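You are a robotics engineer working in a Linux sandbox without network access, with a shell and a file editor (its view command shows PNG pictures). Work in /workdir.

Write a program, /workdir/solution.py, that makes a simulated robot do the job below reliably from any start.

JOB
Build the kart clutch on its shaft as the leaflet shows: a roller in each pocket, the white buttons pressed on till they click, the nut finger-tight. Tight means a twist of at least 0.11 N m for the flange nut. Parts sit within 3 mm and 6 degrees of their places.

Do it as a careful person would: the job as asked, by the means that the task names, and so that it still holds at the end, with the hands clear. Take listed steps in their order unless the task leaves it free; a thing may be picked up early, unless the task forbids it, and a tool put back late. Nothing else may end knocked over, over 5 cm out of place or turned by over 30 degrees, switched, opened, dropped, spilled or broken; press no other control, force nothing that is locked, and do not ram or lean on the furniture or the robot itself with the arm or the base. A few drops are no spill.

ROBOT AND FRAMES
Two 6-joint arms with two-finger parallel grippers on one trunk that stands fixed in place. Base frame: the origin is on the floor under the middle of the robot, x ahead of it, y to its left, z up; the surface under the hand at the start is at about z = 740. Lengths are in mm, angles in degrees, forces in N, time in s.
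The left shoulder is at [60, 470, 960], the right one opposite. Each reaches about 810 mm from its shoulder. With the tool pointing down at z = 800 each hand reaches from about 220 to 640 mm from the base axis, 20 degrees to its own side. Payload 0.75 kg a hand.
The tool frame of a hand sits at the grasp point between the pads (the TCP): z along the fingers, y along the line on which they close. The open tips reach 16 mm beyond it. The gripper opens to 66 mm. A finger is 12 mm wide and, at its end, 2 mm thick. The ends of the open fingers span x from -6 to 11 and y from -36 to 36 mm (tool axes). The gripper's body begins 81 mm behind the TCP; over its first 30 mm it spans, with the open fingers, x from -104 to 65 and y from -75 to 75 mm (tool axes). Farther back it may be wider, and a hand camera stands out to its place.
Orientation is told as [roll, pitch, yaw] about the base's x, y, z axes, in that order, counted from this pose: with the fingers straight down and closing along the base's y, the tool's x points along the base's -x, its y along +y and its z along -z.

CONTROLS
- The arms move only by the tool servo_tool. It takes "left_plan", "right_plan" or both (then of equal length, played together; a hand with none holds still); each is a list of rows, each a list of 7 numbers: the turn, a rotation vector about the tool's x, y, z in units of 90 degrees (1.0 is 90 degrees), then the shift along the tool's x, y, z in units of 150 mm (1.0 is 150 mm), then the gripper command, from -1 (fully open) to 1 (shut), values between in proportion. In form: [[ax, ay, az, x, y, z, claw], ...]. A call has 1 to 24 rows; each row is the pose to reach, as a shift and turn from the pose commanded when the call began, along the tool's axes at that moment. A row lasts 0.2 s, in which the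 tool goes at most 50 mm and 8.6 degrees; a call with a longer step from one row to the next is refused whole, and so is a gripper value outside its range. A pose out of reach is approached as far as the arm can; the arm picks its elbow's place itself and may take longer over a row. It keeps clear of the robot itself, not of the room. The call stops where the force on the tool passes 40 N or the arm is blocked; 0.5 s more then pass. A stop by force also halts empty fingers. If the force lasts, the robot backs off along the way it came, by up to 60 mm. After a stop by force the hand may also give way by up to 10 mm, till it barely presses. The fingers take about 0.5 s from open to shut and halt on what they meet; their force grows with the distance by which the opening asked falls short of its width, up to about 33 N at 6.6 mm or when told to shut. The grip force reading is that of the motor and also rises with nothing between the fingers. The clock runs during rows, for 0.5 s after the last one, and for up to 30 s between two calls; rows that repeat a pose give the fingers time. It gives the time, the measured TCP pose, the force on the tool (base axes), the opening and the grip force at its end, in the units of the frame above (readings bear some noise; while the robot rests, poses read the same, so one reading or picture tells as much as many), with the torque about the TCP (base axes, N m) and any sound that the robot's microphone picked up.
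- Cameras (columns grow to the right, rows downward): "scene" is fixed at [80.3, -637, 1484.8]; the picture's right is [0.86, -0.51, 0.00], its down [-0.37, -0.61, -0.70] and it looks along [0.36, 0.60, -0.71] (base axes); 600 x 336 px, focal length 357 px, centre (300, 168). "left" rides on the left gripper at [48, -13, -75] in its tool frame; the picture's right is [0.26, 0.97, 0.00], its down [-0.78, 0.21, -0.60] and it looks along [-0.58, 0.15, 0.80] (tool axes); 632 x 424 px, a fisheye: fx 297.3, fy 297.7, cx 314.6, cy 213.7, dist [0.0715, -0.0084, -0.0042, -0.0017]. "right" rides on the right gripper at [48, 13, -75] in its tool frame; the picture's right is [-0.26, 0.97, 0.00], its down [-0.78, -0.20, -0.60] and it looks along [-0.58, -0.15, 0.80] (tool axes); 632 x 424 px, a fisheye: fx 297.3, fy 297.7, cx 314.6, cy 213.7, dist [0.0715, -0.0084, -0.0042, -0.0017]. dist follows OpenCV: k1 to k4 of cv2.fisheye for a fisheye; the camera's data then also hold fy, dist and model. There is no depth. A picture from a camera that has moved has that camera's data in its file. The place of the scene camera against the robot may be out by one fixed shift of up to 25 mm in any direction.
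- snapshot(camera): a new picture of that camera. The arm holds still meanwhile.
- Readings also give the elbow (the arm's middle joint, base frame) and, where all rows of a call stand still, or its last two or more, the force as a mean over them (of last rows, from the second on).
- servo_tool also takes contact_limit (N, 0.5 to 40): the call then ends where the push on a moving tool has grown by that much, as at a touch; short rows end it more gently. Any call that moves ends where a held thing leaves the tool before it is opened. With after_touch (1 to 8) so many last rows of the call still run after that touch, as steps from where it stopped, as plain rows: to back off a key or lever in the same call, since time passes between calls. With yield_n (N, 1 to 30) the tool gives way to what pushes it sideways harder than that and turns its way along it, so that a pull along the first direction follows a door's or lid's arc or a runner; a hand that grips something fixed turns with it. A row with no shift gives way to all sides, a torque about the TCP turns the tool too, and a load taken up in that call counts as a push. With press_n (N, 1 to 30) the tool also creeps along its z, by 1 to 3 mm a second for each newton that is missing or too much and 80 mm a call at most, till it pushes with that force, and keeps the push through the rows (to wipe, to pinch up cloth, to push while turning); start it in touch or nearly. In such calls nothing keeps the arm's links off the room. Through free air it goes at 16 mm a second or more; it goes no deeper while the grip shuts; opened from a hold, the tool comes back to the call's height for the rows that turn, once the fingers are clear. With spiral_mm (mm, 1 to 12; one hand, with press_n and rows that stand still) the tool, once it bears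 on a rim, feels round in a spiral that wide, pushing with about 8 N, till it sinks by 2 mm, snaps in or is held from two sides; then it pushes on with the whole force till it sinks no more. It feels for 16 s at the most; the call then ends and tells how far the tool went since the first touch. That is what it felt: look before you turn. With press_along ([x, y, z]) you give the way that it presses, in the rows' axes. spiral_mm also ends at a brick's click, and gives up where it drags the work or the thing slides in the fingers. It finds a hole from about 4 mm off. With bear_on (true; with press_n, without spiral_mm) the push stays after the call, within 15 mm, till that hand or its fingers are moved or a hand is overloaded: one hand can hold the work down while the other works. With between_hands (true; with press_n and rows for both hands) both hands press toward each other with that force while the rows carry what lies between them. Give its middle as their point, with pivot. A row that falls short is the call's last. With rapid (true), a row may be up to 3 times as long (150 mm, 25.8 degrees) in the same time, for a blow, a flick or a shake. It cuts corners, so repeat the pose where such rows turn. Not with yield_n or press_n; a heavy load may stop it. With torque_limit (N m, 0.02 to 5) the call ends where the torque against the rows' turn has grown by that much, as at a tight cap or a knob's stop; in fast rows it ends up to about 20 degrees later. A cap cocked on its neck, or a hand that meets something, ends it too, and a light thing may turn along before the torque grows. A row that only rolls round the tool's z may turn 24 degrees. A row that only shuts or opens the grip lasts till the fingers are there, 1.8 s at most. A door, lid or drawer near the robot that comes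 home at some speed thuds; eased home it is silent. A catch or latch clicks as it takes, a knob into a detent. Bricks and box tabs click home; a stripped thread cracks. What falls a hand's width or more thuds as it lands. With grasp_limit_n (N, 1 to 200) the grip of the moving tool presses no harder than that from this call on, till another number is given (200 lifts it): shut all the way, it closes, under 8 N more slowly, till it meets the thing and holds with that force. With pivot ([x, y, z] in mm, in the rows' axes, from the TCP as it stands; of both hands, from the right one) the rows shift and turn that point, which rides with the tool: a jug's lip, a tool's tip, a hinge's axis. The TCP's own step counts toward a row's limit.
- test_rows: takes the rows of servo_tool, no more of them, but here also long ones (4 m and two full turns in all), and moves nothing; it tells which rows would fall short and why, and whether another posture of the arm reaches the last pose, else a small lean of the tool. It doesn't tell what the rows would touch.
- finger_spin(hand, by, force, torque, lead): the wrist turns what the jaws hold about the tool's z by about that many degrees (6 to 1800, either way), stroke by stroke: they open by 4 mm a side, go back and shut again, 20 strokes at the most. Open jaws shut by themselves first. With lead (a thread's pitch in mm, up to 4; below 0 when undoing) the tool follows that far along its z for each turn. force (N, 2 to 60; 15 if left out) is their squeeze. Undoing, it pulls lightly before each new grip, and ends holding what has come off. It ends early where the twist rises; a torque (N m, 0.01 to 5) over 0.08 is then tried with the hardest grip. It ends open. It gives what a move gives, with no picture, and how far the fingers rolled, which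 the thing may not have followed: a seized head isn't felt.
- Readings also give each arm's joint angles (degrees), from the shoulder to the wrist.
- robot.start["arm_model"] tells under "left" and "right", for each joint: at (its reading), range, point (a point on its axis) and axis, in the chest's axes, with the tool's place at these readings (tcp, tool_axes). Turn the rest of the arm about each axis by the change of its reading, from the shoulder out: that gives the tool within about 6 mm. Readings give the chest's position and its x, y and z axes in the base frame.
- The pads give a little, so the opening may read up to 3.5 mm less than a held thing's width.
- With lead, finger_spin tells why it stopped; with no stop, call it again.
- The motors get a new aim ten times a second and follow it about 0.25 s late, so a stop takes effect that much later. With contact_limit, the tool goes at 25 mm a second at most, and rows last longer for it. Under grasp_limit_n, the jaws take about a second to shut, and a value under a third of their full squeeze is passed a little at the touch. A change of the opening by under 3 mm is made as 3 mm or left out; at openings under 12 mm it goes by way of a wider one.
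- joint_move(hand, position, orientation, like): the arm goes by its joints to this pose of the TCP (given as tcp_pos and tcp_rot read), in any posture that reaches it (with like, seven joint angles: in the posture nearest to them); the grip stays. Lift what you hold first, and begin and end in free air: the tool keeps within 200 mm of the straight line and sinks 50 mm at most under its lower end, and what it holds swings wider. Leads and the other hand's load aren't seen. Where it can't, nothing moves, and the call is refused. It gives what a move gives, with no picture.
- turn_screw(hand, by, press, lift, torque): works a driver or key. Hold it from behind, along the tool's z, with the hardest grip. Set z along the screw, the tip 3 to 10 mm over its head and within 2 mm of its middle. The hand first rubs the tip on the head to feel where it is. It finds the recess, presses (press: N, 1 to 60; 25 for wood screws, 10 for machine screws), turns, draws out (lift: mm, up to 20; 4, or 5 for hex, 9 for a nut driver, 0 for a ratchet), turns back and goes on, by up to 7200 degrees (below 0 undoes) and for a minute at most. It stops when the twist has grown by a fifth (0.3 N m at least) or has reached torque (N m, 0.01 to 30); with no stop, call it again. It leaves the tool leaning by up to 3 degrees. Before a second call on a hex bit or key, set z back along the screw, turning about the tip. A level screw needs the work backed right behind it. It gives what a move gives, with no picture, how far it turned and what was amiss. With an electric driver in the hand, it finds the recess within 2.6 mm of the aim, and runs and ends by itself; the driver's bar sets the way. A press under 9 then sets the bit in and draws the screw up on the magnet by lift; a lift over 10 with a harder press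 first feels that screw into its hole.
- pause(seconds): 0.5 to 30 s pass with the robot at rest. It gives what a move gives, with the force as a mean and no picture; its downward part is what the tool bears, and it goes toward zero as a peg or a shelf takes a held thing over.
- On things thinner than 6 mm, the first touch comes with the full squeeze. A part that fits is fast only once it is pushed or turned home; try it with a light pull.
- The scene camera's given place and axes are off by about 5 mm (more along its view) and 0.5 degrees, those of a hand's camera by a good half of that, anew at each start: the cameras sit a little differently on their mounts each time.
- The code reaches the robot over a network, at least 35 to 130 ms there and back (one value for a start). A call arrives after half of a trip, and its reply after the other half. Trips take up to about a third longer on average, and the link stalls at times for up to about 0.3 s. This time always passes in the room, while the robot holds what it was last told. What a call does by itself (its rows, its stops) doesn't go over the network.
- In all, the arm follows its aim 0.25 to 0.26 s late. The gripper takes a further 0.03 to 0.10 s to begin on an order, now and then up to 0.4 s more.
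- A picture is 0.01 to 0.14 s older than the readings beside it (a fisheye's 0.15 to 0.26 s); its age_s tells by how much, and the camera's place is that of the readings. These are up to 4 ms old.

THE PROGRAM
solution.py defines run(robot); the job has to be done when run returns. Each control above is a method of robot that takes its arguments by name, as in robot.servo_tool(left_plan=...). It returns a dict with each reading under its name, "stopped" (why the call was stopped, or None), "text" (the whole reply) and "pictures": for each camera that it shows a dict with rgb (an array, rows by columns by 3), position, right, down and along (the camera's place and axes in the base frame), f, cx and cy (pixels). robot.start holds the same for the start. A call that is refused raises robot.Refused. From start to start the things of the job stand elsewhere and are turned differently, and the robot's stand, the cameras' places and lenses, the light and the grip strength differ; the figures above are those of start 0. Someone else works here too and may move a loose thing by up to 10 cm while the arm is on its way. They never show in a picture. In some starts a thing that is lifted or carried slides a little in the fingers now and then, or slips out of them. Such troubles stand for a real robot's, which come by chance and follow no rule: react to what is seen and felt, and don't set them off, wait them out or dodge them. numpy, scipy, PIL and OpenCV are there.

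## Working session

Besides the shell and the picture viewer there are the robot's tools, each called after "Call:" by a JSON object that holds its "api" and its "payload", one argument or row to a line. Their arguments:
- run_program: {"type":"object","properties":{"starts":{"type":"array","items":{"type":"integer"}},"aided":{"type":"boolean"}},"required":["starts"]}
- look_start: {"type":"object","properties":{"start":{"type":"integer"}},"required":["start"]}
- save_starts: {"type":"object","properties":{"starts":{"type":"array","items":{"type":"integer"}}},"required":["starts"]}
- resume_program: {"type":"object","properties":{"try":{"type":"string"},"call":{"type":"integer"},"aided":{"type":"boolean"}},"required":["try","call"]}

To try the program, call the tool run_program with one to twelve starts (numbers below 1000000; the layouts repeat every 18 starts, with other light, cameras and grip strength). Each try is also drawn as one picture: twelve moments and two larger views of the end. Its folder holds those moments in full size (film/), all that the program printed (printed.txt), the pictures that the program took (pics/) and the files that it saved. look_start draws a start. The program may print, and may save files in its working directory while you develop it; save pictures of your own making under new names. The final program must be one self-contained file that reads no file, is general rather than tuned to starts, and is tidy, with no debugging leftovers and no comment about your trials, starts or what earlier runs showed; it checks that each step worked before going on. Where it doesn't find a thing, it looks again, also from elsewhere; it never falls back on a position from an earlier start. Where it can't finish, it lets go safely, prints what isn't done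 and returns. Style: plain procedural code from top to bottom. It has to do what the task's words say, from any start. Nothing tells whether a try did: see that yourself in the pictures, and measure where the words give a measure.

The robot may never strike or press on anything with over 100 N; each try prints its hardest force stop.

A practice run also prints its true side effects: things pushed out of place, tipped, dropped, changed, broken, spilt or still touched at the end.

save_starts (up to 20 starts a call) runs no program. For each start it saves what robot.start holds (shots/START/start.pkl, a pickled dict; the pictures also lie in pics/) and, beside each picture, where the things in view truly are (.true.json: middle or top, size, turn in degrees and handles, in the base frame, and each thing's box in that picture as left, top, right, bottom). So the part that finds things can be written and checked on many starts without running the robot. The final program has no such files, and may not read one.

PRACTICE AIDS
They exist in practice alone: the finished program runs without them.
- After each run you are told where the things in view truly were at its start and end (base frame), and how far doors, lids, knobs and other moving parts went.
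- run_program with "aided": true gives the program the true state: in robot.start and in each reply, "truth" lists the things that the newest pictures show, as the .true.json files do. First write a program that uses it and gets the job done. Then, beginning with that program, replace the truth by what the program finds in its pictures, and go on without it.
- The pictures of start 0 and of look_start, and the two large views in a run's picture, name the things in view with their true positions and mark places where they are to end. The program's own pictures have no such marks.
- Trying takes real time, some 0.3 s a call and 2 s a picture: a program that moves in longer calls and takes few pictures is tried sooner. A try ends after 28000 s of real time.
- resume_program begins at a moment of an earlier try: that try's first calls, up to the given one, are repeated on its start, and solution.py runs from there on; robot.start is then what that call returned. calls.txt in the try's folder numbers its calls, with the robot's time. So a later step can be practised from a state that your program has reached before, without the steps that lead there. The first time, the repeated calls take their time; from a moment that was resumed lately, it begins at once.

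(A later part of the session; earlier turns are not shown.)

```bash
cd /workdir && cat src/80_rings.py src/85_pockets.py src/90_run.py
```

```text
# ---------------------------------------------------------------- parts that go on the shaft

# The heights over the bench at which a part's foot meets an edge on its way down, and its seat.
STAGES = {'spacer': (126, 112, 30), 'fixed sheave': (126, 112, 40), 'idler': (126, 112, 98, 52),
          'sliding sheave': (126, 112, 98, 66), 'ramp plate': (126, 112, 108, 98), 'washer': (126, 114),
          'nut': (126, 119)}
NUT_PITCH, NUT_TORQUE = 1.5, 0.22


def on_shaft(kind):
    """Whether a part of this kind has been left on the shaft short of being fitted."""
    return any(gap(thing['position'], WORK['axis']) < 5 for thing in loose(kind))


def height_on_shaft(robot, hand, thing):
    """Look along the shaft for a part and note where it is; gives its height over its seat."""
    kind, seat = thing['kind'], WORK['axis'] + STAGES[thing['kind']][-1] * UP
    view = look_at(robot, hand, seat + 12 * UP, 170, 38)
    turn = rot_z(azimuth(thing['turn'][:, 0]))
    fits = [fit_pose([view], kind, seat + z * UP, turn, [*1.5 * LEVEL, 5 * UP], twists_for(kind, turn, 30), 0.03)
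            for z in range(0, int(SHAFT_TOP) + 6 - STAGES[kind][-1], 8)]
    scores = [support + 0.2 * likeness(view, kind, position, turn) for position, turn, support in fits]
    position, turn, support = fits[np.argmax(scores)]
    if position[2] > seat[2] + 4:
        position, _, support = fit_pose([view], kind, position, turn, [*3 * LEVEL, 5 * UP], 22 * LEVEL, 0.02)
    dbg('on shaft', kind, position - seat, support, np.round(100 * np.array(scores)))
    if support < 0.3:
        thing.update(position=seat, fitted=False, lost=True)
        raise RuntimeError('the %s is not on the shaft' % kind)
    thing.update(position=position, turn=turn)
    return position[2] - seat[2]


def thread_on(robot, hand, seat):
    """Lower the held ring over the shaft to its seat."""
    thing, axis = HELD[hand], WORK['axis']
    stages = np.array(STAGES[thing['kind']])
    hover(robot, hand, axis + (SHAFT_TOP + 10) * UP, seat[1])
    bring(robot, hand, in_tool(hand), axis + (SHAFT_TOP + 6) * UP, 0.9, 2.5)
    left = work_down(robot, hand, in_tool(hand), seat[0], stages - stages[-1], 4.5)
    if left + stages[-1] > SHAFT_TOP - 4.5:
        raise RuntimeError('the %s does not go over the shaft' % thing['kind'])
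    let_go(robot, hand)
    if height_on_shaft(robot, hand, thing) > 4:
        raise RuntimeError('the %s hangs over its seat' % thing['kind'])
    thing.update(fitted=True, position=seat[0])


def start_nut(robot, hand, seat):
    """Set the held nut on the top of the thread."""
    top = WORK['axis'] + (SHAFT_TOP - 1) * UP
    hover(robot, hand, top + 10 * UP, seat[1])
    bring(robot, hand, in_tool(hand), top + 6 * UP, 0.6, 2)
    work_down(robot, hand, in_tool(hand), top - 4 * UP, [4], 9)
    feel_round(robot, hand, in_tool(hand), 2)
    dbg('nut on', held_pose(hand)[0] - top, ARM[hand]['force'])
    if gap(held_pose(hand)[0], top) > 4.5:
        raise RuntimeError('the nut does not sit on the thread')


def twist_nut(robot, hand, centre, turn, stroke):
    """Turn the held nut by one stroke; tells whether the twist stopped it again and again."""
    done, halts = 0, 0
    while halts < 3:
        path = arc(hand, in_tool(hand), centre - 1 * UP, rot_z(-done) @ turn, done - stroke)
        if follow(robot, hand, path, 0.9, False, torque_limit=NUT_TORQUE):
            return False
        before, done = done, -rotvec(pose(hand)[1] @ turn.T)[2]
        halts = halts + 1 if done - before < 15 else 1
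        dbg('halt', done, ARM[hand]['width'], robot.last[hand + '_ft_torque'])
    return True


def screw_on(robot, hand, seat):
    """Start the held nut on the thread and turn it, stroke by stroke, until it is tight."""
    nut = HELD[hand]
    if not nut.get('started'):
        start_nut(robot, hand, seat)
    nut['started'], foot, turn = True, in_tool(hand), tool_for(nut['grip'], *seat)[1]
    centre = (held_pose(hand)[0] + at_height(WORK['axis'], held_pose(hand)[0][2])) / 2
    lowest = centre[2] - 6 if seat[0][2] == TABLE + STAGES['nut'][-1] else TABLE + STAGES['nut'][-1]
    stroke = 120 if np.isfinite(strain(arc(hand, foot, centre, turn, -120))).all() else 60
    for _ in range(2200 // stroke):
        tight = twist_nut(robot, hand, centre, turn, stroke)
        dbg('stroke', off_by(hand, foot, centre), ARM[hand]['force'], robot.last[hand + '_ft_torque'], ARM[hand]['width'])
        if tight:
            break
        HELD[hand] = None
        set_grip(robot, hand, 29)
        centre[2] = max(centre[2] - stroke / 360 * NUT_PITCH, lowest)
        follow(robot, hand, arc(hand, foot, centre, rot_z(-stroke) @ turn, stroke), 1.4, False)
        bring(robot, hand, foot, centre, 1.2, 1.2)
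        if set_grip(robot, hand, 0) > 21.5:
            centre[2], lowest = centre[2] + 1.2, lowest + 1.2
        HELD[hand] = nut
    let_go(robot, hand)
    height = height_on_shaft(robot, hand, nut)
    nut.update(fitted=tight and height < 3, started=tight or height < 4.5)
    if not nut['fitted']:
        raise RuntimeError('the nut has not run down tight')


# ---------------------------------------------------------------- rollers and buttons

# radius and height on the sliding sheave of a part's middle, and the angles at which there is a place for it
SHEAVE_PLACES = {'roller': (POCKET_RADIUS, 21.0, POCKETS), 'button': (POST_RADIUS, 34.0, POSTS)}
ROLLER_DROP, PIN_LENGTH = 3.0, 10.0


def sheave():
    """The fitted sliding sheave, or one that stands for it until then."""
    to_come = {'position': WORK['axis'] + STAGES['sliding sheave'][-1] * UP, 'turn': np.eye(3)}
    return (fitted('sliding sheave') + [to_come])[0]


def sheave_place(kind, angle):
    radius, z, _ = SHEAVE_PLACES[kind]
    return sheave()['position'] + sheave()['turn'] @ (radius * heading(angle) + z * UP)


def move_sheave(position, turn):
    """Note a new pose of the sheave and of what sits on it."""
    sheave().update(position=position, turn=turn)
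    for thing in fitted('roller') + fitted('button'):
        thing['position'] = sheave_place(thing['kind'], thing['angle'])


def seats_for(kind):
    """The poses in which the next part of a kind may be fitted."""
    turn = sheave()['turn']
    started = [(thing['position'], thing['turn']) for thing in loose(kind) if thing.get('started')]
    if started:
        return started
    if kind in STAGES:
        yaws = range(0, 360, 120 if kind == 'ramp plate' else 15)
        return [(WORK['axis'] + STAGES[kind][-1] * UP, turn @ rot_z(yaw)) for yaw in yaws]
    angles = [angle for angle in SHEAVE_PLACES[kind][2] if all(angle != thing['angle'] for thing in fitted(kind))]
    if kind == 'roller':
        return [(sheave_place(kind, angle) + ROLLER_DROP * UP, turn @ lying(angle + side) @ rot_z(roll))
                for angle in angles for side in (90, -90) for roll in range(0, 360, 10)]
    return [(sheave_place(kind, angle), rot_z(yaw)) for angle in angles for yaw in range(0, 360, 10)]


def sight_sheave(view, angle):
    """Measure the sheave, which may have turned by up to this angle."""
    seat = WORK['axis'] + STAGES['sliding sheave'][-1] * UP
    position, turn, support = fit_pose([view], 'sliding sheave', seat, sheave()['turn'], 3.5 * LEVEL, [angle * UP], 0.02)
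    dbg('sheave', position - seat, rotvec(turn @ sheave()['turn'].T)[2], support)
    if support > 0.3:
        move_sheave(position, turn)


def in_pocket(view, angle, expected):
    """Whether a picture shows a roller lying in the pocket at this angle."""
    place, turn = sheave_place('roller', angle), sheave()['turn'] @ lying(angle + 90)
    if likeness(view, 'roller', place, turn) < (0.15 if expected else 0.4):
        return False
    position = fit_pose([view], 'roller', place, turn, 8 * LEVEL, [30 * UP], 0.04, True)[0]
    dbg('pocket', angle, (position - place) @ turn, likeness(view, 'roller', place, turn))
    return gap(position, place) < 6


def inspect_sheave(robot):
    """Look down on the sheave, and note how it stands and which pockets hold a roller."""
    expected, full = {thing['angle'] for thing in fitted('roller')}, set()
    for aside in (0, 40, -40):
        view = look_at(robot, nearer_hand(WORK['axis']), sheave()['position'] + [0, aside, 22], 190, 8)
        sight_sheave(view, 50)
        full |= {angle for angle in POCKETS if in_pocket(view, angle, angle in expected)}
        if full >= expected:
            break
    THINGS[:] = [thing for thing in THINGS if thing['kind'] != 'roller' or not thing['fitted']]
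    THINGS.extend({'kind': 'roller', 'position': sheave_place('roller', angle), 'turn': lying(0), 'angle': angle,
                   'fitted': True, 'lost': False} for angle in full)


def hover_over_sheave(robot, hand, seat, rise):
    """Bring the held part over its place on the sheave, and give that place as measured from there."""
    thing = HELD[hand]
    kind = thing['kind']
    thing['angle'] = min(SHEAVE_PLACES[kind][2], key=lambda angle: gap(sheave_place(kind, angle), seat[0]))
    sight_sheave(without_held(hover(robot, hand, seat[0] + rise * UP, seat[1])), 5)
    return sheave_place(kind, thing['angle'])


def lay_roller(robot, hand, seat):
    roller = HELD[hand]
    goal = hover_over_sheave(robot, hand, seat, 17) + ROLLER_DROP * UP
    bring(robot, hand, in_tool(hand), goal + 12 * UP, 0.9, 3)
    if work_down(robot, hand, in_tool(hand), goal, [7], 3.5) > 4.5:
        raise RuntimeError('the roller does not go into its pocket')
    let_go(robot, hand)
    roller['fitted'] = True
    inspect_sheave(robot)
    if all(thing['angle'] != roller['angle'] for thing in fitted('roller')):
        raise RuntimeError('the roller is not in its pocket')


def press_home(robot, hand, point):
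    """Push harder and harder until a click is heard; tells whether it came."""
    q, force, since = ARM[hand]['q'], 0.0, len(HEARD)
    while not any('snap' in sound or 'click' in sound for sound in HEARD[since:]):
        if ARM[hand]['force'][2] > 37 or force > 70:
            break
        force += np.clip(0.6 * (38.5 - ARM[hand]['force'][2]), 1, 4)
        if not bear_down(robot, hand, point, q, force):
            break
        dbg('press', force, off_by(hand, point, true_tool(hand, q)[0] + true_tool(hand, q)[1] @ point), ARM[hand]['force'])
    bear_down(robot, hand, point, q, 0)
    return any('snap' in sound or 'click' in sound for sound in HEARD[since:])


def on_pin(robot, hand, seat):
    """Lower the held button onto its pin; tells whether it went on."""
    goal = hover_over_sheave(robot, hand, seat, 18) + foot_of('button') * UP
    foot = in_tool(hand, foot_of('button') * UP)
    bring(robot, hand, foot, goal + (PIN_LENGTH + 4) * UP, 0.6, 1.5)
    left = work_down(robot, hand, foot, goal - 1 * UP, [PIN_LENGTH + 1], 5)
    sight_sheave(without_held(look(robot, hand)), 15)
    dbg('on pin', left, off_by(hand, foot, sheave_place('button', HELD[hand]['angle']) + foot_of('button') * UP))
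    return left < 5.5 and gap(held_pose(hand)[0], sheave_place('button', HELD[hand]['angle'])) < 5.5


def seat_button(robot, hand, seat):
    button = HELD[hand]
    if not on_pin(robot, hand, seat):
        withdraw(robot, hand)
        if not on_pin(robot, hand, seat):
            raise RuntimeError('the button does not go on its pin')
    if not press_home(robot, hand, in_tool(hand, foot_of('button') * UP)):
        raise RuntimeError('the button does not click')
    button['fitted'] = True
    let_go(robot, hand)
    inspect_sheave(robot)


def ease_of_seats(kind, angle):
    """The cost of the best free seat, were the sheave turned by this angle."""
    position, turn, part = sheave()['position'], sheave()['turn'], resting(loose(kind)[0])
    move_sheave(position, rot_z(angle) @ turn)
    cost = seat_costs(part, final_grips(part), seats_for(kind), height_maps()).min()
    move_sheave(position, turn)
    return cost


def turn_sheave(robot, kind):
    """Turn the sheave by its hub if that brings a free seat into easy reach."""
    now = ease_of_seats(kind, 0)
    if now < 2:
        return
    hub, maps = sheave(), height_maps(sheave())
    grips, poses = final_grips(hub), [(hub['position'], hub['turn'])]
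    costs = {angle: twist_costs(grips, poses, angle, maps) + taking_costs(hub, grips, maps)
             for angle in (-90, -60, -30, 30, 60, 90)}
    totals = {angle: min(ease_of_seats(kind, angle), 20) + 0.2 * costs[angle].min() for angle in costs}
    angle = min(totals, key=totals.get)
    dbg('turn sheave', now, totals)
    if totals[angle] > now - 0.5:
        return
    plan = best_plan(costs[angle], grips, poses, True)
    hand = plan['hand']
    if take(robot, hand, hub, plan['grip']):
        LOAD[hand] = 0.0
        follow(robot, hand, arc(hand, in_tool(hand), held_pose(hand)[0], pose(hand)[1], angle), 0.6, False)
        let_go(robot, hand)
        move_sheave(poses[0][0], rot_z(azimuth(hub['turn'][:, 0])))
    inspect_sheave(robot)


# ---------------------------------------------------------------- the job

ORDER = ['spacer', 'fixed sheave', 'idler', 'sliding sheave', 'roller', 'button', 'ramp plate', 'washer', 'nut']
FITTERS = {'roller': lay_roller, 'button': seat_button, 'nut': screw_on}


def get_bearings(robot):
    """Calibrate the arms and map the bench; tells whether that worked."""
    views = []
    for swing in (0, 7, -6):
        views += survey(robot, swing)
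        if calibrate(views) and find_bench(views):
            map_ground()
            find_parts(views)
            return True
    return False


def carry_out(robot, thing, plan):
    """Take a part and bring it to its goal; a tool pose at which that goes wrong is shunned from then on."""
    hand, grip = plan['hand'], plan['grip']
    dbg('==', thing['kind'], hand, plan['cost'], plan['direct'], lean_of(thing['turn'] @ grip['turn']), lean_of(plan['goal'][1] @ grip['turn']))
    if not np.isfinite(plan['cost']):
        thing['lost'] = True
        raise RuntimeError('no grip on the %s is within reach' % thing['kind'])
    WORK['failed'].append((hand, *tool_for(grip, thing['position'], thing['turn'])))
    if take(robot, hand, thing, grip):
        WORK['failed'][-1] = (hand, *tool_for(grip, *plan['goal']))
        if plan['direct']:
            FITTERS.get(thing['kind'], thread_on)(robot, hand, plan['goal'])
        else:
            put_down(robot, hand, *plan['goal'])
    WORK['failed'].pop()


def advance(robot, kind):
    """Make one move toward fitting the next part of a kind."""
    if not loose(kind) or any(thing['lost'] for thing in THINGS):
        seek(robot, kind)
    if kind in ('fixed sheave', 'sliding sheave'):
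        for thing in THINGS:
            if thing['kind'] != kind and not thing['fitted'] and thing.get('shifts', 0) < 4 and in_shadow(thing):
                thing['shifts'] = thing.get('shifts', 0) + 1
                plan = plan_detour(thing, seats_for(thing['kind']))
                if np.isfinite(plan['cost']):
                    return carry_out(robot, thing, plan)
    if kind in SHEAVE_PLACES:
        turn_sheave(robot, kind)
    seats = seats_for(kind)
    thing = min(loose(kind), key=lambda thing: plan_direct(thing, seats)['cost'])
    carry_out(robot, thing, plan_move(thing, seats))


def still_to_fit():
    return [kind for kind in ORDER for _ in range(KINDS[kind][0] - len(fitted(kind)))]


def recover(robot):
    """After a setback: get the hands clear, and see how the open clutch stands."""
    free_hands(robot)
    if fitted('sliding sheave') and not fitted('ramp plate') and not on_shaft('ramp plate'):
        inspect_sheave(robot)


def build(robot):
    """Fit the parts in their order, trying again after setbacks."""
    fewest, setbacks, moves, upset = len(still_to_fit()), 0, 0, False
    while setbacks < 9 and moves < 30:
        try:
            if upset:
                recover(robot)
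            upset = False
            if not still_to_fit() or setbacks > 6:
                break
            advance(robot, still_to_fit()[0])
        except (RuntimeError, robot.Refused) as setback:
            print('setback:', setback)
            dbg('SETBACK', setback)
            setbacks, upset = setbacks + 1, True
        except LookupError as loss:
            print(loss)
            break
        moves += 1
        if len(still_to_fit()) < fewest:
            fewest, setbacks, moves = len(still_to_fit()), 0, 0


def run(robot):
    wake_arms(robot)
    try:
        if get_bearings(robot):
            build(robot)
        for hand in HANDS:
            travel(robot, hand, PARK[hand])
    except (RuntimeError, robot.Refused) as setback:
        print('setback:', setback)
    print('not done: ' + ', '.join(still_to_fit()) if still_to_fit() else 'the clutch is built')
```

```bash
cd /workdir && cat dev/lg.sh dev/spy.py dev/full.py dev/sh.py dev/tr.py; ls runs | tail -15
```

```text
#!/bin/sh
# usage: lg.sh run start lo hi [exclude-regex]
awk -v lo=$3 -v hi=$4 '$1>=lo && $1<=hi' /workdir/runs/$1_start$2/dbg.txt | grep -v "None stops so far" | grep -v -E "${5:-spot|bring|fits}" | cut -c1-${W:-140}

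# ---- dev harness
import pickle, time, os, glob
cv2.setNumThreads(1)
np.set_printoptions(precision=1,suppress=True,linewidth=200)
_LOG=open('dbg.txt','w'); ROBOT=[None]
def dbg(*a):
    print(ROBOT[0].n if ROBOT[0] else '',*['%.2f'%x if isinstance(x,(float,np.floating)) else x for x in a],file=_LOG,flush=True)
def lean_of(R): return '%d/%d'%(wrap(azimuth(R[:,1])-90),np.degrees(np.arctan2(-R[2,0],-R[2,2])))
class Spy:
    def __init__(s,robot,n=0): s.r=robot; s.start=robot.start; s.n=n; s.log=[]; s.Refused=robot.Refused; ROBOT[0]=s
    def __getattr__(s,k):
        f=getattr(s.r,k)
        def g(**kw):
            r=f(**kw); s.n+=1; s.last=r
            if k!='snapshot':
                s.log.append((s.n,k,kw,{a:b for a,b in r.items() if a not in('pictures','truth')},{h:ARM[h].get('aim') for h in HANDS},dict(LOAD)))
                extra=[l for l in r['text'].split('\n') if not l.startswith(('stops so far','left_','right_','t:','chest','left joints','right joints'))]
                if r['stopped'] or extra: dbg('  !!',k,r['stopped'],' | '.join(extra)[:330])
            return r
        return g
_look=look
def look(robot,hand):
    v=_look(robot,hand); v['call']=robot.n; H=HELD[hand]
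    pickle.dump(dict(hand=hand,q=v['q'],width=v['width'],rgb=v['rgb'],truth=robot.last.get('truth'),call=robot.n,load=LOAD[hand],
        held=H and (H['kind'],)+held_pose(hand)),open('v%03d.pkl'%robot.n,'wb'))
    return v
STATE=('ARM','WORK','THINGS','HELD','LOAD')
def keep(robot):
    pickle.dump({k:globals()[k] for k in STATE},open('s%d.pkl'%robot.n,'wb')); pickle.dump(ARM,open('arm.pkl','wb'))
def recall(robot):
    """find the saved state that belongs to this resumed moment"""
    t,q=robot.start['t'],np.r_[robot.start['left_tcp_pos'],robot.start['right_tcp_pos']]
    best=None
    for f in glob.glob('/workdir/runs/%s_start*/s%d.pkl'%RESUME):
        S=pickle.load(open(f,'rb')); e=np.abs(np.r_[forward('left',S['ARM']['left']['q'])[0],forward('right',S['ARM']['right']['q'])[0]]-q).max()
        if best is None or e<best[0]: best=(e,S)
    globals().update(best[1]); dbg('recalled',best[0]); take_readings(robot.start)

import traceback
_run=run; _advance=advance
def now(robot): return robot.log[-1][3]['t'] if robot.log else 0
def advance(robot,kind):
    keep(robot); t=time.process_time(); n=len(still_to_fit()); _advance(robot,kind)
    if len(still_to_fit())<n: dbg('## done',kind,'cpu %.0f'%(time.process_time()-t),'t',now(robot))
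def run(robot):
    robot=Spy(robot)
    try: _run(robot)
    except Exception as e: dbg(traceback.format_exc()); print('CRASH',repr(e)[:200])
    finally: pickle.dump(robot.log,open('log.pkl','wb')); keep(robot)
# usage: sh.py run_start:call ... ; crops round the held part (or tips) with its modelled outline
exec(open('/workdir/dev/lib.py').read())
import os
half=int(os.environ.get('H',60)); ims=[]; cols=int(os.environ.get('C',4))
for a in sys.argv[1:]:
    d,c=a.split(':'); d='runs/'+d.replace('_','_start'); ARM.update(pickle.load(open(d+'/arm.pkl','rb')))
    v=load_view(d+'/v%03d.pkl'%int(c)); C=[]; P=v['tip']+v['tool']@FINGER_TIP
    if v.get('held'):
        k,p,R=v['held']; C=[outline_of(k,(v['eye']-p)@R)[:,0]@R.T+p] if not os.environ.get('N') else []
        T=[t for t in v['truth'] or [] if gap(t['centre'],p)<20 and abs(t['centre'][2]-p[2])<35]; print(a,k,p,'tilt %.0f'%np.degrees(np.arccos(R[2,2])),[(t['name'],t['centre'],t['tilt']) for t in T if k.split()[-1] in t['name']])
    im=draw(v,C,around(v,P,half),max(1,round(1200/cols/2/half)),0.85) if half else np.ascontiguousarray(gam(v['rgb']).astype(np.uint8))
    cv2.putText(im,a,(3,14),0,0.5,(255,0,0),1); ims.append(im)
save('/tmp/a.png',tile(ims,cols if half else 2))
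# usage: tr.py run name lo hi : truth of a thing in the logged views
import sys,pickle,glob
d,name,lo,hi=sys.argv[1],sys.argv[2],int(sys.argv[3]),int(sys.argv[4])
for c in range(lo,hi+1):
    try: v=pickle.load(open(d+'/v%03d.pkl'%c,'rb'))
    except FileNotFoundError: continue
    print(c,v['hand'],[([int(x) for x in t['centre']],int(t['yaw']),t['tilt']) for t in v['truth'] or [] if name in t['name']])
025_start31
025_start33
025_start35
025_start37
025_start40
026_start18
026_start20
026_start21
026_start23
026_start25
026_start26
026_start27
026_start31
026_start40
026_start48
```

```bash
cd /workdir && dev/lg.sh 026 20 150 260 | cut -c1-200 | head -90
```

```text
151 sight fixed sheave [-0.7 -0.4  0. ] 0.00 0.49 0.64
155 down [ 0.4 -0.   0.4] [-3.1 -3.6  1.4]
156 gripped [0.4 0.1 0.3] 23.50
158 in hand [ 1. -0.  0.] 0.47
161 regrip 0 [-0.1 -0.1 -0. ] [-0.1 -0.1 -0. ] -2.22 [47. 49. 55.]
163 sink 91.90 7.90 [ -0.5  -0.1 -83.4] [-2.9 -1.6 -2.3]
164 sink 83.38 5.50 [  0.4   0.1 -77.4] [-3.5 -1.5 -2.5]
165 sink 77.37 7.37 [ -0.2  -0.5 -69.1] [-3.8 -2.1 -2.8]
166 sink 69.05 5.50 [ -0.8  -0.5 -65.9] [-1.6 -1.  -0.9]
167 sink 65.92 13.00 [  0.3   0.2 -52. ] [-3.3 -1.7 -2. ]
168 sink 52.03 13.00 [ -0.1  -1.  -39.6] [-0.3 -0.4 -1.3]
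169 sink 39.65 13.00 [ -0.1  -0.1 -26.6] [-3.  -2.  -1.3]
170 sink 26.57 13.00 [  0.3   0.1 -14. ] [-3.3 -2.5 -0.6]
171 sink 14.02 13.00 [ 0.4 -0.2 -2.5] [-4.3 -2.5  0.1]
172 sink 2.55 5.50 [ 0.2 -0.1  0.2] [-7.  -5.5  2.5]
178 on shaft fixed sheave [-0.3  0.1  0.3] 0.57 [69. 66. 43. 27. 21. 20. 22. 15. 25. 21. 24. 22.]
178 ## done fixed sheave cpu 4 t 418.10
178 == idler left 1.91 True -90/40 -75/40
184 sight idler [1.5 0.6 0. ] 0.00 0.57 1.00
188 down [-1.  -0.7  0.5] [-2.7  2.1  1.7]
189 gripped [-1.1 -0.5  0.5] 32.50
191 in hand [1.  0.3 0. ] 0.48
192   !! servo_tool stopped in row 8 (left hand): the held thing left the tool; the commanded pose is now the measured one stopped in row 8 
192 SETBACK the idler slipped out of the fingers
209 == idler right 1.71 True 15/35 90/35
213 sight failed idler [-4.5 -4.1  0. ] 0.19 0.67
213 SETBACK the idler is not where it was
```

```bash
cd /workdir && cat runs/026_start20/printed.txt | head -30; python3 dev/tr.py runs/026_start20 idler 170 300 | head -30; H=0 python3 dev/sh.py 026_20:200 026_20:213 2>&1 | tail -3; ls runs/026_start20/v2*.pkl | head -20
```

```text
calibration: 3022 marks, misfit 0.34 mm
setback: the idler slipped out of the fingers
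setback: the idler is not where it was
setback: the idler is not where it was
no idler is to be seen
not done: idler, sliding sheave, roller, roller, roller, roller, roller, roller, button, button, button, ramp plate, washer, nut
178 right [([490, -14, 747], 47, 0)]
184 left [([490, -14, 747], 47, 0)]
191 left [([492, -14, 747], 47, 0)]
202 right [([495, 4, 757], -17, 90)]
206 right [([495, 4, 757], -17, 90)]
209 right [([495, 4, 757], -17, 90)]
213 right [([495, 4, 757], -17, 90)]
222 left [([495, 4, 757], -17, 90)]
225 left [([495, 4, 757], -17, 90)]
228 left [([495, 4, 757], -17, 90)]
237 left [([495, 4, 757], -17, 90)]
240 left [([495, 4, 757], -17, 90)]
244 left [([495, 4, 757], -17, 90)]
247 left [([495, 4, 757], -17, 90)]
250 left [([495, 4, 757], -17, 90)]
254 left [([495, 4, 757], -17, 90)]
257 left [([495, 4, 757], -17, 90)]
260 left [([495, 4, 757], -17, 90)]
265 right [([495, 4, 757], -17, 90)]
268 right [([495, 4, 757], -17, 90)]
272 right []
275 right [([495, 4, 757], -17, 90)]
278 right [([495, 4, 757], -17, 90)]
282 right [([495, 4, 757], -17, 90)]
285 right [([495, 4, 757], -17, 90)]
288 right []
297 left [([495, 4, 757], -17, 90)]
300 left [([495, 4, 757], -17, 90)]
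    v=load_view(d+'/v%03d.pkl'%int(c)); C=[]; P=v['tip']+v['tool']@FINGER_TIP
  File "<string>", line 63, in load_view
FileNotFoundError: [Errno 2] No such file or directory: 'runs/026_start20/v200.pkl'
runs/026_start20/v202.pkl
runs/026_start20/v206.pkl
runs/026_start20/v209.pkl
runs/026_start20/v213.pkl
runs/026_start20/v222.pkl
runs/026_start20/v225.pkl
runs/026_start20/v228.pkl
runs/026_start20/v237.pkl
runs/026_start20/v240.pkl
runs/026_start20/v244.pkl
runs/026_start20/v247.pkl
runs/026_start20/v250.pkl
runs/026_start20/v254.pkl
runs/026_start20/v257.pkl
runs/026_start20/v260.pkl
runs/026_start20/v265.pkl
runs/026_start20/v268.pkl
runs/026_start20/v272.pkl
runs/026_start20/v275.pkl
runs/026_start20/v278.pkl
```

```bash
cd /workdir && H=0 python3 dev/sh.py 026_20:202 026_20:213 026_31:676 026_20:191
```

```text
(no output)
```

View /tmp/a.png

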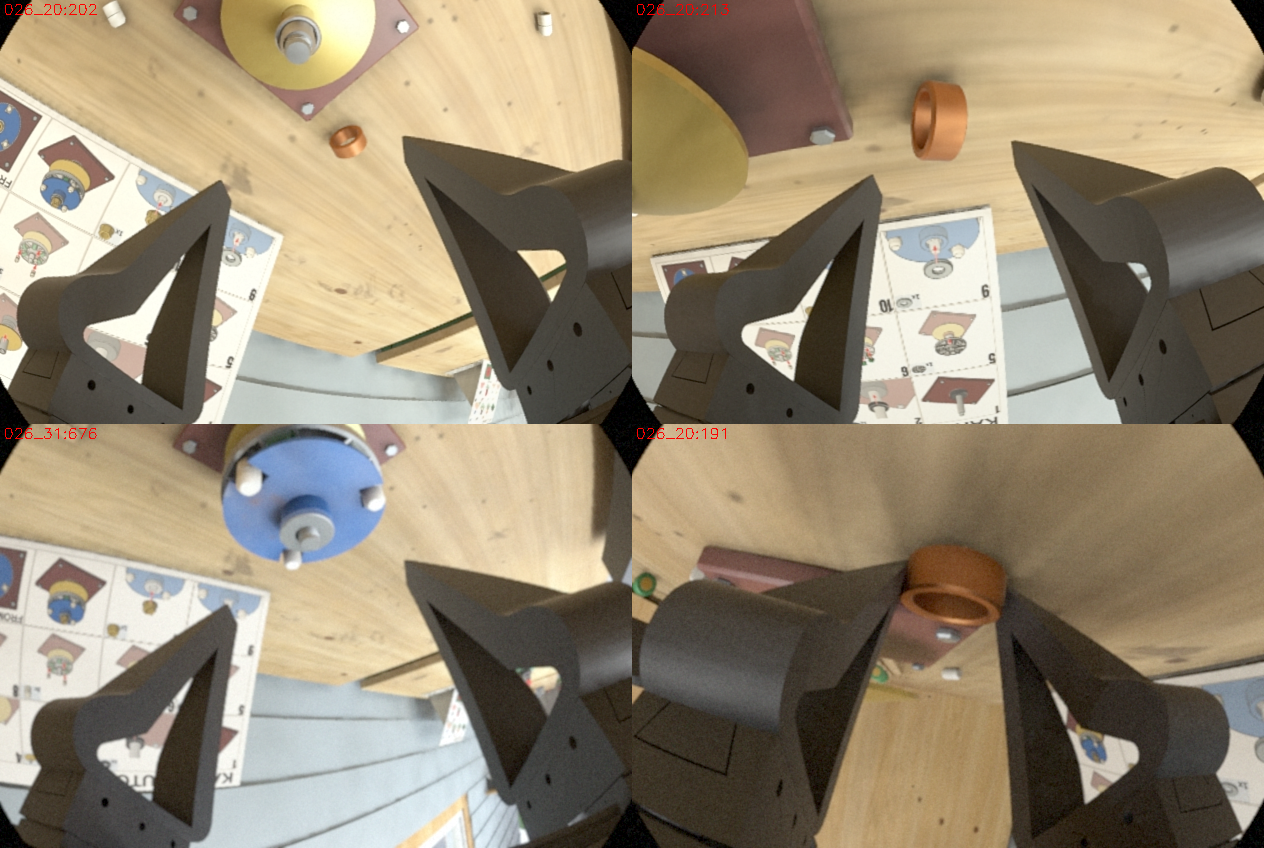

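```bash
cd /workdir && grep -n "== nut" runs/026_start26/dbg.txt runs/026_start48/dbg.txt runs/026_start18/dbg.txt | head; awk '/== nut/{f=1} f' runs/026_start48/dbg.txt | grep -v "None stops so far" | grep -v -E "spot|bring|fits" | cut -c1-170 | head -50
```

```text
runs/026_start26/dbg.txt:400:608 == nut right 2.33 True 53/10 67/10
runs/026_start26/dbg.txt:417:639 == nut right 3.30 True 150/19 37/19
runs/026_start48/dbg.txt:397:609 == nut left 3.28 True -82/20 -45/20
runs/026_start18/dbg.txt:53:98 == nut right 2.56 False 20/28 120/28
runs/026_start18/dbg.txt:56:104 == nut right 2.69 False -116/-35 -59/-35
runs/026_start18/dbg.txt:401:592 == nut right 0.23 True 0/0 -22/0
609 == nut left 3.28 True -82/20 -45/20
615 sight nut [-0.3  1.9  0. ] 2.24 0.53 0.98
618 down [-0.4 -0.8  0.3] [ 0.3  0.1 -2.2]
619 gripped [-0.1 -1.3  0.4] 17.90
621 in hand [0.6 0.1 0. ] 0.56
624 regrip 0 [ 0.2  0.2 -0. ] [ 0.2  0.2 -0. ] -4.48 [50. 55. 57.]
629 sink 9.13 7.13 [-0.8  0.4 -4.1] [ 0.1 -0.3  3.7]
630 sink 4.15 5.50 [-1.   0.5 -4.1] [-1.6  1.8  9.3]
633 nut on [ 0.4 -0.1  0.3] [-1.7  1.7 -0.4]
634 stroke [-0.3  1.1  0.3] [-5.6  3.   0. ] [-0.06, -0.06, 0.08] 17.90
640 stroke [-0.5  0.6  1. ] [-6.6  4.   0.1] [-0.11, -0.16, 0.08] 17.90
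645 stroke [-0.5 -0.2  0.9] [-4.8  2.8 -0.2] [0.06, 0.08, 0.08] 17.90
649 stroke [-0.2  1.1 -0.5] [-6.1  3.3  0.1] [-0.01, -0.05, 0.07] 17.90
653 stroke [-0.2  0.7  0.9] [-6.4  3.6  0. ] [-0.1, -0.17, 0.08] 17.90
657 stroke [-0.4  0.6 -0.1] [-5.8  3.2  0.1] [0.09, 0.0, 0.08] 17.90
661 stroke [-0.4  0.6  1.1] [-5.5  3.   0.1] [0.09, 0.02, 0.1] 17.90
666 stroke [-0.7 -0.4  0.5] [-7.   4.5 -0.1] [0.11, 0.06, 0.06] 17.90
671 stroke [-0.4  0.4  1. ] [-8.4  5.8  0.3] [-0.03, -0.17, 0.07] 17.90
675 stroke [-0.1  1.3 -0.3] [-7.5  4.9 -0.1] [-0.06, -0.17, 0.08] 17.90
680 stroke [-0.3  0.9  0.3] [-8.   5.2  0.2] [0.09, -0.06, 0.07] 17.90
686 stroke [-0.4  0.4  0.4] [-6.6  4.  -0.1] [-0.05, -0.22, 0.09] 17.90
692 stroke [-0.7 -0.1 -0.8] [-7.7  5.4  0.7] [0.11, 0.02, 0.07] 17.90
696 stroke [-0.2  0.5 -0.5] [-6.8  4.4  0.6] [-0.01, 0.01, 0.05] 17.90
702 stroke [-0.6  0.   0.7] [-6.8  4.7  0.7] [-0.06, -0.09, 0.07] 17.90
706 stroke [-0.6 -0.3  1.4] [-6.8  4.3  0.1] [-0.07, -0.12, 0.07] 17.90
710 stroke [-0.3  0.7  0.7] [-6.   3.4  0. ] [-0.06, -0.04, 0.08] 17.90
714 stroke [-0.4  0.7  0.4] [-7.7  4.7  0.6] [-0.05, -0.1, 0.06] 17.90
718 stroke [-0.7 -0.4  0.6] [-6.4  4.1 -0.1] [-0.04, -0.06, 0.11] 17.90
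722 stroke [-0.6  0.6  0. ] [-7.6  4.8  0.8] [-0.01, -0.08, 0.05] 17.90
726 stroke [-0.6 -0.1  0.5] [-6.6  4.2 -0. ] [-0.06, -0.14, 0.06] 17.90
730 stroke [-0.5  0.2  0.8] [-6.6  4.2  0. ] [-0.07, -0.12, 0.07] 17.90
735 stroke [-0.2  1.3  0. ] [-5.4  2.9  0.2] [0.11, 0.05, 0.08] 18.10
741 stroke [-0.3  0.5  1. ] [-6.8  3.7 -0.2] [-0.19, -0.16, 0.19] 17.90
746   !! servo_tool stopped in row 6 (left hand): the torque grew by the amount asked; the commanded pose is now the measured one stopped in row 6 (left hand): the torque
746 halt 15.60 18.20 [0.1, 0.05, -0.07]
747   !! servo_tool stopped in row 8 (left hand): the held thing left the tool; the commanded pose is now the measured one stopped in row 8 (left hand): the held thing le
747 SETBACK the nut slipped out of the fingers
```

```bash
cd /workdir && for s in 18 23 25 27 21 40; do echo "--- $s"; awk '/== nut/{f=1} f' runs/026_start$s/dbg.txt | grep -E "halt|stroke|on shaft|nut on|SETB" | cut -c1-130 | tail -7; done
```

```text
--- 18
728 stroke [-0.4  0.4  1.1] [-2.3 -1.6  3.5] [-0.05, -0.01, 0.07] 18.00
736 stroke [-0.6  0.3  0.5] [-1.4 -1.4  4.3] [-0.03, 0.06, 0.2] 18.00
740 halt 13.83 18.40 [0.13, -0.06, -0.08]
741 halt 15.11 18.40 [0.15, -0.09, -0.09]
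742 halt 16.24 18.40 [0.11, -0.03, -0.1]
742 stroke [ 1.5 -0.5  0.1] [-0.6 -1.2  0.3] [0.11, -0.03, -0.1] 18.40
749 on shaft nut [ 0.2 -0.1  1.6] 0.53 [73. 72.]
--- 23
673 stroke [ 0.6  1.8 -0.1] [-5.6 -5.6  2.7] [0.07, 0.05, 0.09] 18.00
679 stroke [0.6 0.7 1.6] [-4.  -4.5  0.7] [-0.01, -0.12, 0.12] 18.00
684 halt 19.10 18.20 [-0.12, 0.01, -0.14]
685 halt 20.18 18.20 [-0.06, -0.02, -0.13]
686 halt 20.89 18.20 [-0.07, -0.05, -0.08]
686 stroke [2.7 0.2 0.6] [-1.7 -2.2  0.6] [-0.07, -0.05, -0.08] 18.20
693 on shaft nut [0.  0.3 0.8] 0.51 [70. 68.]
--- 25
818 stroke [0.  1.4 1. ] [-5.  -4.9  2.6] [0.02, -0.13, 0.1] 18.00
822 stroke [0.1 1.6 0.7] [-2.7 -3.2  3.7] [-0.04, 0.02, 0.18] 18.00
826 halt 17.16 18.40 [0.09, -0.13, -0.01]
827 halt 18.80 18.40 [0.11, -0.12, 0.04]
828 halt 19.24 18.40 [0.06, -0.05, 0.05]
828 stroke [ 1.7 -0.8  0.8] [-3.  -2.6 -0.6] [0.06, -0.05, 0.05] 18.40
835 on shaft nut [-0.2 -0.2  0.1] 0.50 [69. 67.]
--- 27
758 stroke [0.3 1.2 0.4] [ 2.6  1.4 -0.8] [-0.03, 0.05, 0.06] 18.00
763 stroke [0.2 1.3 0.4] [5.5 3.4 2.6] [-0.02, 0.06, 0.13] 18.00
770 halt 16.36 18.30 [0.09, -0.09, -0.1]
771 halt 17.26 18.30 [0.04, -0.03, -0.1]
772 halt 18.04 18.30 [0.05, -0.01, -0.02]
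772 stroke [ 1.6 -0.3  1. ] [-1.4 -1.8  0.5] [0.05, -0.01, -0.02] 18.30
779 on shaft nut [-0.3 -0.6  0.2] 0.52 [72. 68.]
--- 21
712 stroke [-1.   0.7  0.1] [-7.8 -6.5 -0.1] [0.08, -0.33, 0.08] 18.00
723 stroke [-1.6  1.7 -1. ] [-6.8 -5.9 -0.1] [-0.1, -0.14, 0.17] 18.00
732 halt 13.78 18.00 [0.0, -0.05, -0.06]
733 halt 14.81 18.40 [0.07, -0.06, -0.07]
734 halt 15.80 18.40 [0.0, 0.14, 0.04]
734 stroke [0.4 0.6 0.5] [3.4 2.1 3.6] [0.0, 0.14, 0.04] 18.40
741 on shaft nut [-0.2 -0.1 -0.9] 0.59 [79. 68.]
--- 40
707 stroke [-0.7  0.7  0.7] [-3.7 -3.5  0.1] [0.01, 0.02, 0.13] 18.20
715 stroke [-0.7  0.3 -0. ] [-1.4 -1.7  2. ] [-0.05, 0.22, 0.19] 18.20
724 halt 16.26 18.20 [0.04, -0.05, -0.06]
725 halt 16.77 18.20 [0.01, -0.04, -0.05]
726 halt 17.72 18.20 [0.03, -0.04, -0.08]
726 stroke [ 1.  -1.1 -1. ] [-2.9 -1.7  0.6] [0.03, -0.04, -0.08] 18.20
733 on shaft nut [0.  0.1 1.2] 0.52 [72. 72.]
```

```bash
cd /workdir && grep -H "slipped" runs/02[3-6]*/dbg.txt | sed 's/runs\///; s/\/dbg.txt//' ; echo; cat runs/02[4-6]*/printed.txt | grep setback | sed 's/left\|right//' | sort | uniq -c | sort -rn
```

```text
023_start0:636 SETBACK the button slipped out of the fingers
023_start13:122 SETBACK the fixed sheave slipped out of the fingers
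023_start5:123 SETBACK the fixed sheave slipped out of the fingers
024_start10:181 SETBACK the idler slipped out of the fingers
024_start16:177 SETBACK the sliding sheave slipped out of the fingers
024_start17:639 SETBACK the nut slipped out of the fingers
024_start8:160 SETBACK the idler slipped out of the fingers
026_start20:192 SETBACK the idler slipped out of the fingers
026_start23:199 SETBACK the sliding sheave slipped out of the fingers
026_start23:222 SETBACK the sliding sheave slipped out of the fingers
026_start26:806 SETBACK the nut slipped out of the fingers
026_start31:497 SETBACK the button slipped out of the fingers
026_start48:747 SETBACK the nut slipped out of the fingers

     12 setback: the  arm was held up on its way
      7 setback: the button is not where it was
      7 setback: no grip on the roller is within reach
      6 setback: the grip on the washer missed
      5 setback: the button stands beside its pin
      4 setback: the roller is not where it was
      4 setback: the idler is not where it was
      4 setback: the button does not click
      3 setback: the sliding sheave slipped out of the fingers
      3 setback: the nut slipped out of the fingers
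      3 setback: the nut is not where it was
      3 setback: the idler slipped out of the fingers
      2 setback: the roller does not go into its pocket
      2 setback: the fixed sheave is not where it was
      2 setback: the fingers met something over the button
      1 setback: the washer is not where it was
      1 setback: the washer hangs over its seat
      1 setback: the spacer is not where it was
      1 setback: the sliding sheave is not where it was
      1 setback: the roller has shifted too far in the fingers
      1 setback: the nut does not sit on the thread
      1 setback: the idler is not on the shaft
      1 setback: the grip on the button missed
      1 setback: the button slipped out of the fingers
```

```bash
cd /workdir && cat dev/lib.py dev/ed.py dev/tplan.py; ls dev; ls runs/026_start20 | grep -v "^v\|^s[0-9]"; du -sh runs; df -h . | tail -1
```

```text
import glob, pickle, sys, time
for f in sorted(glob.glob('/workdir/src/[1-8]*.py')): exec(compile(open(f).read(),f,'exec'))
def dbg(*a): print(*a)
np.set_printoptions(precision=2,suppress=True,linewidth=170)
def oldview(f):
    p=pickle.load(open(f,'rb')); h=p['h']
    if 'lens' not in ARM[h]: learn_lens(h,{'pictures':{h:p},h+'_tcp_rot':p['rot'],h+'_tcp_pos':p['tcp']})
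    v=dict(hand=h,q=p['q'],rgb=p['rgb'],width=p['width'],name=f.split('/')[-1][:-4])
    v['clear']=cv2.erode((blur(p['rgb'].max(2),2)>8).astype(np.uint8),disc(4))
    return locate(v)
def showcal():
    for h in HANDS: print(h,{k:np.round(ARM[h][k],2).tolist() for k in TERMS})
def save(name,im): cv2.imwrite(name,np.clip(im,0,255).astype(np.uint8)[...,::-1] if im.ndim==3 else np.clip(im,0,255).astype(np.uint8))
def tile(ims,cols):
    H=max(i.shape[0] for i in ims); W=max(i.shape[1] for i in ims)
    ims=[np.pad(i,((0,H-i.shape[0]),(0,W-i.shape[1]),(0,0))) for i in ims]
    while len(ims)%cols: ims.append(np.zeros_like(ims[0]))
    return np.vstack([np.hstack(ims[i:i+cols]) for i in range(0,len(ims),cols)])
def rays_of(view,uv):
    L=ARM[view['hand']]['lens']; xy=(np.asarray(uv,float).reshape(-1,2)-L['centre'])/L['focal']; rd=np.linalg.norm(xy,axis=1)
    th=np.linspace(0,1.4,2000); t=np.interp(rd,th*np.polyval(np.r_[L['dist'][::-1],1],th**2),th)
    return np.c_[xy*(np.sin(t)/np.maximum(rd,1e-9))[:,None],np.cos(t)]@view['axes'].T
def gam(im,g=0.7): return 255*(np.clip(im,0,255)/255.)**g
def rect_h(v,c,z,half,s=6):
    a=np.arange(-half*s,half*s+1)/s; X,Y=np.meshgrid(a,a,indexing='ij')
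    return sample(v['rgb'],project(v,np.dstack([c[0]+X,c[1]+Y,z+0*X])),cv2.INTER_CUBIC).astype(np.float32)
def rect_v(v,c,z0,z1,half,s=6,ticks=True):
    side=unit(np.cross(UP,at_height(c,0)-at_height(v['eye'],0)))
    Z,U=np.meshgrid(np.arange(z1*s,z0*s,-1)/s,np.arange(-half*s,half*s+1)/s,indexing='ij')
    im=np.ascontiguousarray(gam(sample(v['rgb'],project(v,at_height(c,0)+U[...,None]*side+Z[...,None]*UP),cv2.INTER_CUBIC)).astype(np.uint8))
    for z in range(int(z0),int(z1)):
        if z%5==0: cv2.line(im,(0,int((z1-z)*s)),(8,int((z1-z)*s)),(0,0,255),1); cv2.putText(im,str(z-740),(9,int((z1-z)*s)+4),0,0.35,(0,0,255),1)
    for u in range(-half,half+1):
        cv2.line(im,((u+half)*s,0),((u+half)*s,9 if u%5==0 else 4),(0,0,255),1)
    return im
def circ(c,r,z,n=90):
    a=np.linspace(0,2*np.pi,n,endpoint=False); return np.c_[c[0]+r*np.cos(a),c[1]+r*np.sin(a),np.full(n,z)]
def draw(v,curves,box,s=4,g=0.7):
    x0,y0,x1,y1=box; im=np.ascontiguousarray(cv2.resize(gam(v['rgb'][y0:y1,x0:x1],g).astype(np.uint8),None,fx=s,fy=s,interpolation=cv2.INTER_CUBIC))
    for P in curves:
        for p in (project(v,P)-[x0,y0]+0.5)*s-0.5: cv2.circle(im,(int(round(p[0])),int(round(p[1]))),1,(255,0,0),-1)
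    return im
def around(v,P,half):
    u=project(v,np.array(P,float)).round().astype(int); x0=int(np.clip(u[0]-half,0,632-2*half)); y0=int(np.clip(u[1]-half,0,424-2*half)); return (x0,y0,x0+2*half,y0+2*half)
def old4(n,h):
    p=pickle.load(open('/workdir/runs/004_start0/'+n+'.pkl','rb')); R=Rotation.from_euler('xyz',p['rot'],degrees=True).as_matrix()@TOOL_DOWN
    v=dict(hand=h,q=inverse(h,np.array(p['tcp']),R),rgb=p['rgb'],width=p['width'],name=n); v['clear']=np.ones((424,632),np.uint8); return locate(v)
def rect_l(v,c,yaw,z,u0,u1,w,s=10,g=0.8):
    U,W=np.meshgrid(np.arange(u0*s,u1*s+1)/s,np.arange(-w*s,w*s+1)/s)
    P=at_height(c,z)+U[...,None]*heading(yaw)+W[...,None]*heading(yaw-90)
    im=np.ascontiguousarray(gam(sample(v['rgb'],project(v,P),cv2.INTER_CUBIC),g).astype(np.uint8))
    for u in range(int(u0),int(u1)+1):
        x=int((u-u0)*s); cv2.line(im,(x,0),(x,8 if u%5==0 else 4),(0,0,255),1)
        if u%10==0: cv2.putText(im,str(u),(x-6,20),0,0.35,(0,0,255),1)
    for u in range(-w,w+1): cv2.line(im,(0,int((u+w)*s)),(8 if u%5==0 else 4,int((u+w)*s)),(0,0,255),1)
    return im
def load_run(d,lo=0,hi=9999):
    ARM.update(pickle.load(open(d+'/arm.pkl','rb'))); out=[]
    for f in sorted(glob.glob(d+'/v*.pkl')):
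        if lo<=int(f.split('/v')[-1][:-4])<=hi: out.append(load_view(f))
    return sorted(out,key=lambda v:v['call'])
def load_view(f):
    v=pickle.load(open(f,'rb')); LOAD[v['hand']]=v.get('load',0); locate(v); LOAD[v['hand']]=0; v['clear']=clear_of_fingers(v); return v
SURV=['runs/011_start0','runs/011_start1']+['runs/013_start%d'%s for s in (2,3,22,5,6,7,8,9,10,11,12,13)]
def truths(V):
    T={}
    for v in V:
        for t in v['truth'] or []: T[t['name'],tuple(t['centre'])]=t
    return list(T.values())
def overlay(v,kind,p,R,half=70,s=4):
    o=outline_of(kind,(v['eye']-p)@R); P=o[:,0]@R.T+p; return draw(v,[P],around(v,P.mean(0),half),s)
def lying(yaw): return rot_z(yaw)@rot_y(90)
import sys
def sub(f,a,b,n=1):
    f='/workdir/src/'+f+'.py'; s=open(f).read()
    assert s.count(a)>=1,(f,a)
    assert n==0 or s.count(a)==n,(f,a,s.count(a))
    open(f,'w').write(s.replace(a,b))
def func(f,name,new):
    """replace a whole top-level function"""
    f='/workdir/src/'+f+'.py'; s=open(f).read(); i=s.index('def '+name+'(')
    import re
    m=re.search(r'\n\n\n(?=\S)',s[i:]); j=i+m.start() if m else len(s.rstrip('\n'))
    open(f,'w').write(s[:i]+new.strip('\n')+s[j:] if new.strip() else s[:i]+s[j:].lstrip('\n'))
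exec(open('/workdir/dev/lib.py').read()); exec(open('/workdir/src/90_run.py').read())
def dbg(*a): pass
def lean_of(R): return '%d'%(np.degrees(np.arcsin(np.clip(-R[2,0],-1,1))))
def lean(R): return int(round(np.degrees(np.arctan2(R[2,0]*1,-R[2,2]))))
out=[]
def carry_out(robot,t,p):
    k=t['kind']; o='%s:%s%.1f%s'%(k[:3],p['hand'][0].upper(),p['cost'],'' if p['direct'] else '>')
    if p['cost']>2.2 or not p['direct']: out.append(o)
    if not np.isfinite(p['cost']): out.append('at %s yaw %d'%((t['position']-WORK['axis'])[:2].round(),azimuth(t['turn'][:,2]))); p['direct']=True; p['goal']=seats_for(k)[0]
    t['position'],t['turn']=p['goal']; t['fitted']=p['direct']
    if p['direct'] and k in SHEAVE_PLACES: t['angle']=min(SHEAVE_PLACES[k][2],key=lambda a:gap(sheave_place(k,a),t['position']))
def take(robot,hand,hub,grip): return False
def inspect_sheave(robot):
    import inspect; a=inspect.stack()[1].frame.f_locals['angle']; out.append('turn%d'%a); move_sheave(sheave()['position'],rot_z(a)@sheave()['turn'])
if __name__=='__main__':
  for d in (sys.argv[1:] or SURV):
    ARM.update(pickle.load(open(d+'/arm.pkl','rb'))); W,T=pickle.load(open(d+'/world.pkl','rb')); WORK.update(W); THINGS[:]=T; map_ground(); t0=time.time(); out.clear()
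    for _ in range(50):
        if not still_to_fit() or not loose(still_to_fit()[0]): break
        advance(None,still_to_fit()[0])
    print(d[-7:],'%.0fs'%(time.time()-t0),*out,still_to_fit(),flush=True)
base.py
cal0.pkl
crop.py
e1.py
e2.py
e3.py
e4.py
e5.py
e6.py
e7.py
ed.py
fitk.py
full.py
jl.py
kin.py
lagfit.py
lg.sh
lib.py
mont.py
mot.py
poses_009_start0.pkl
poses_009_start22.pkl
rz.py
sfm.py
sh.py
show.py
spy.py
survopt.py
tbut.py
tcal.py
tfind.py
tgrip.py
thand.py
thand2.py
tinhand.py
tmem.py
top.py
tplan.py
tplan2.py
tr.py
tsight.py
x1.py
x2.py
x3.py
x4.py
x5.py
x6.py
x7.py
x8.py
x9.py
arm.pkl
calls.txt
dbg.txt
film
film.png
log.pkl
pics
printed.txt
solution.py
6.6G	runs
/dev/vda        252G  8.1G   74G  10% /
```

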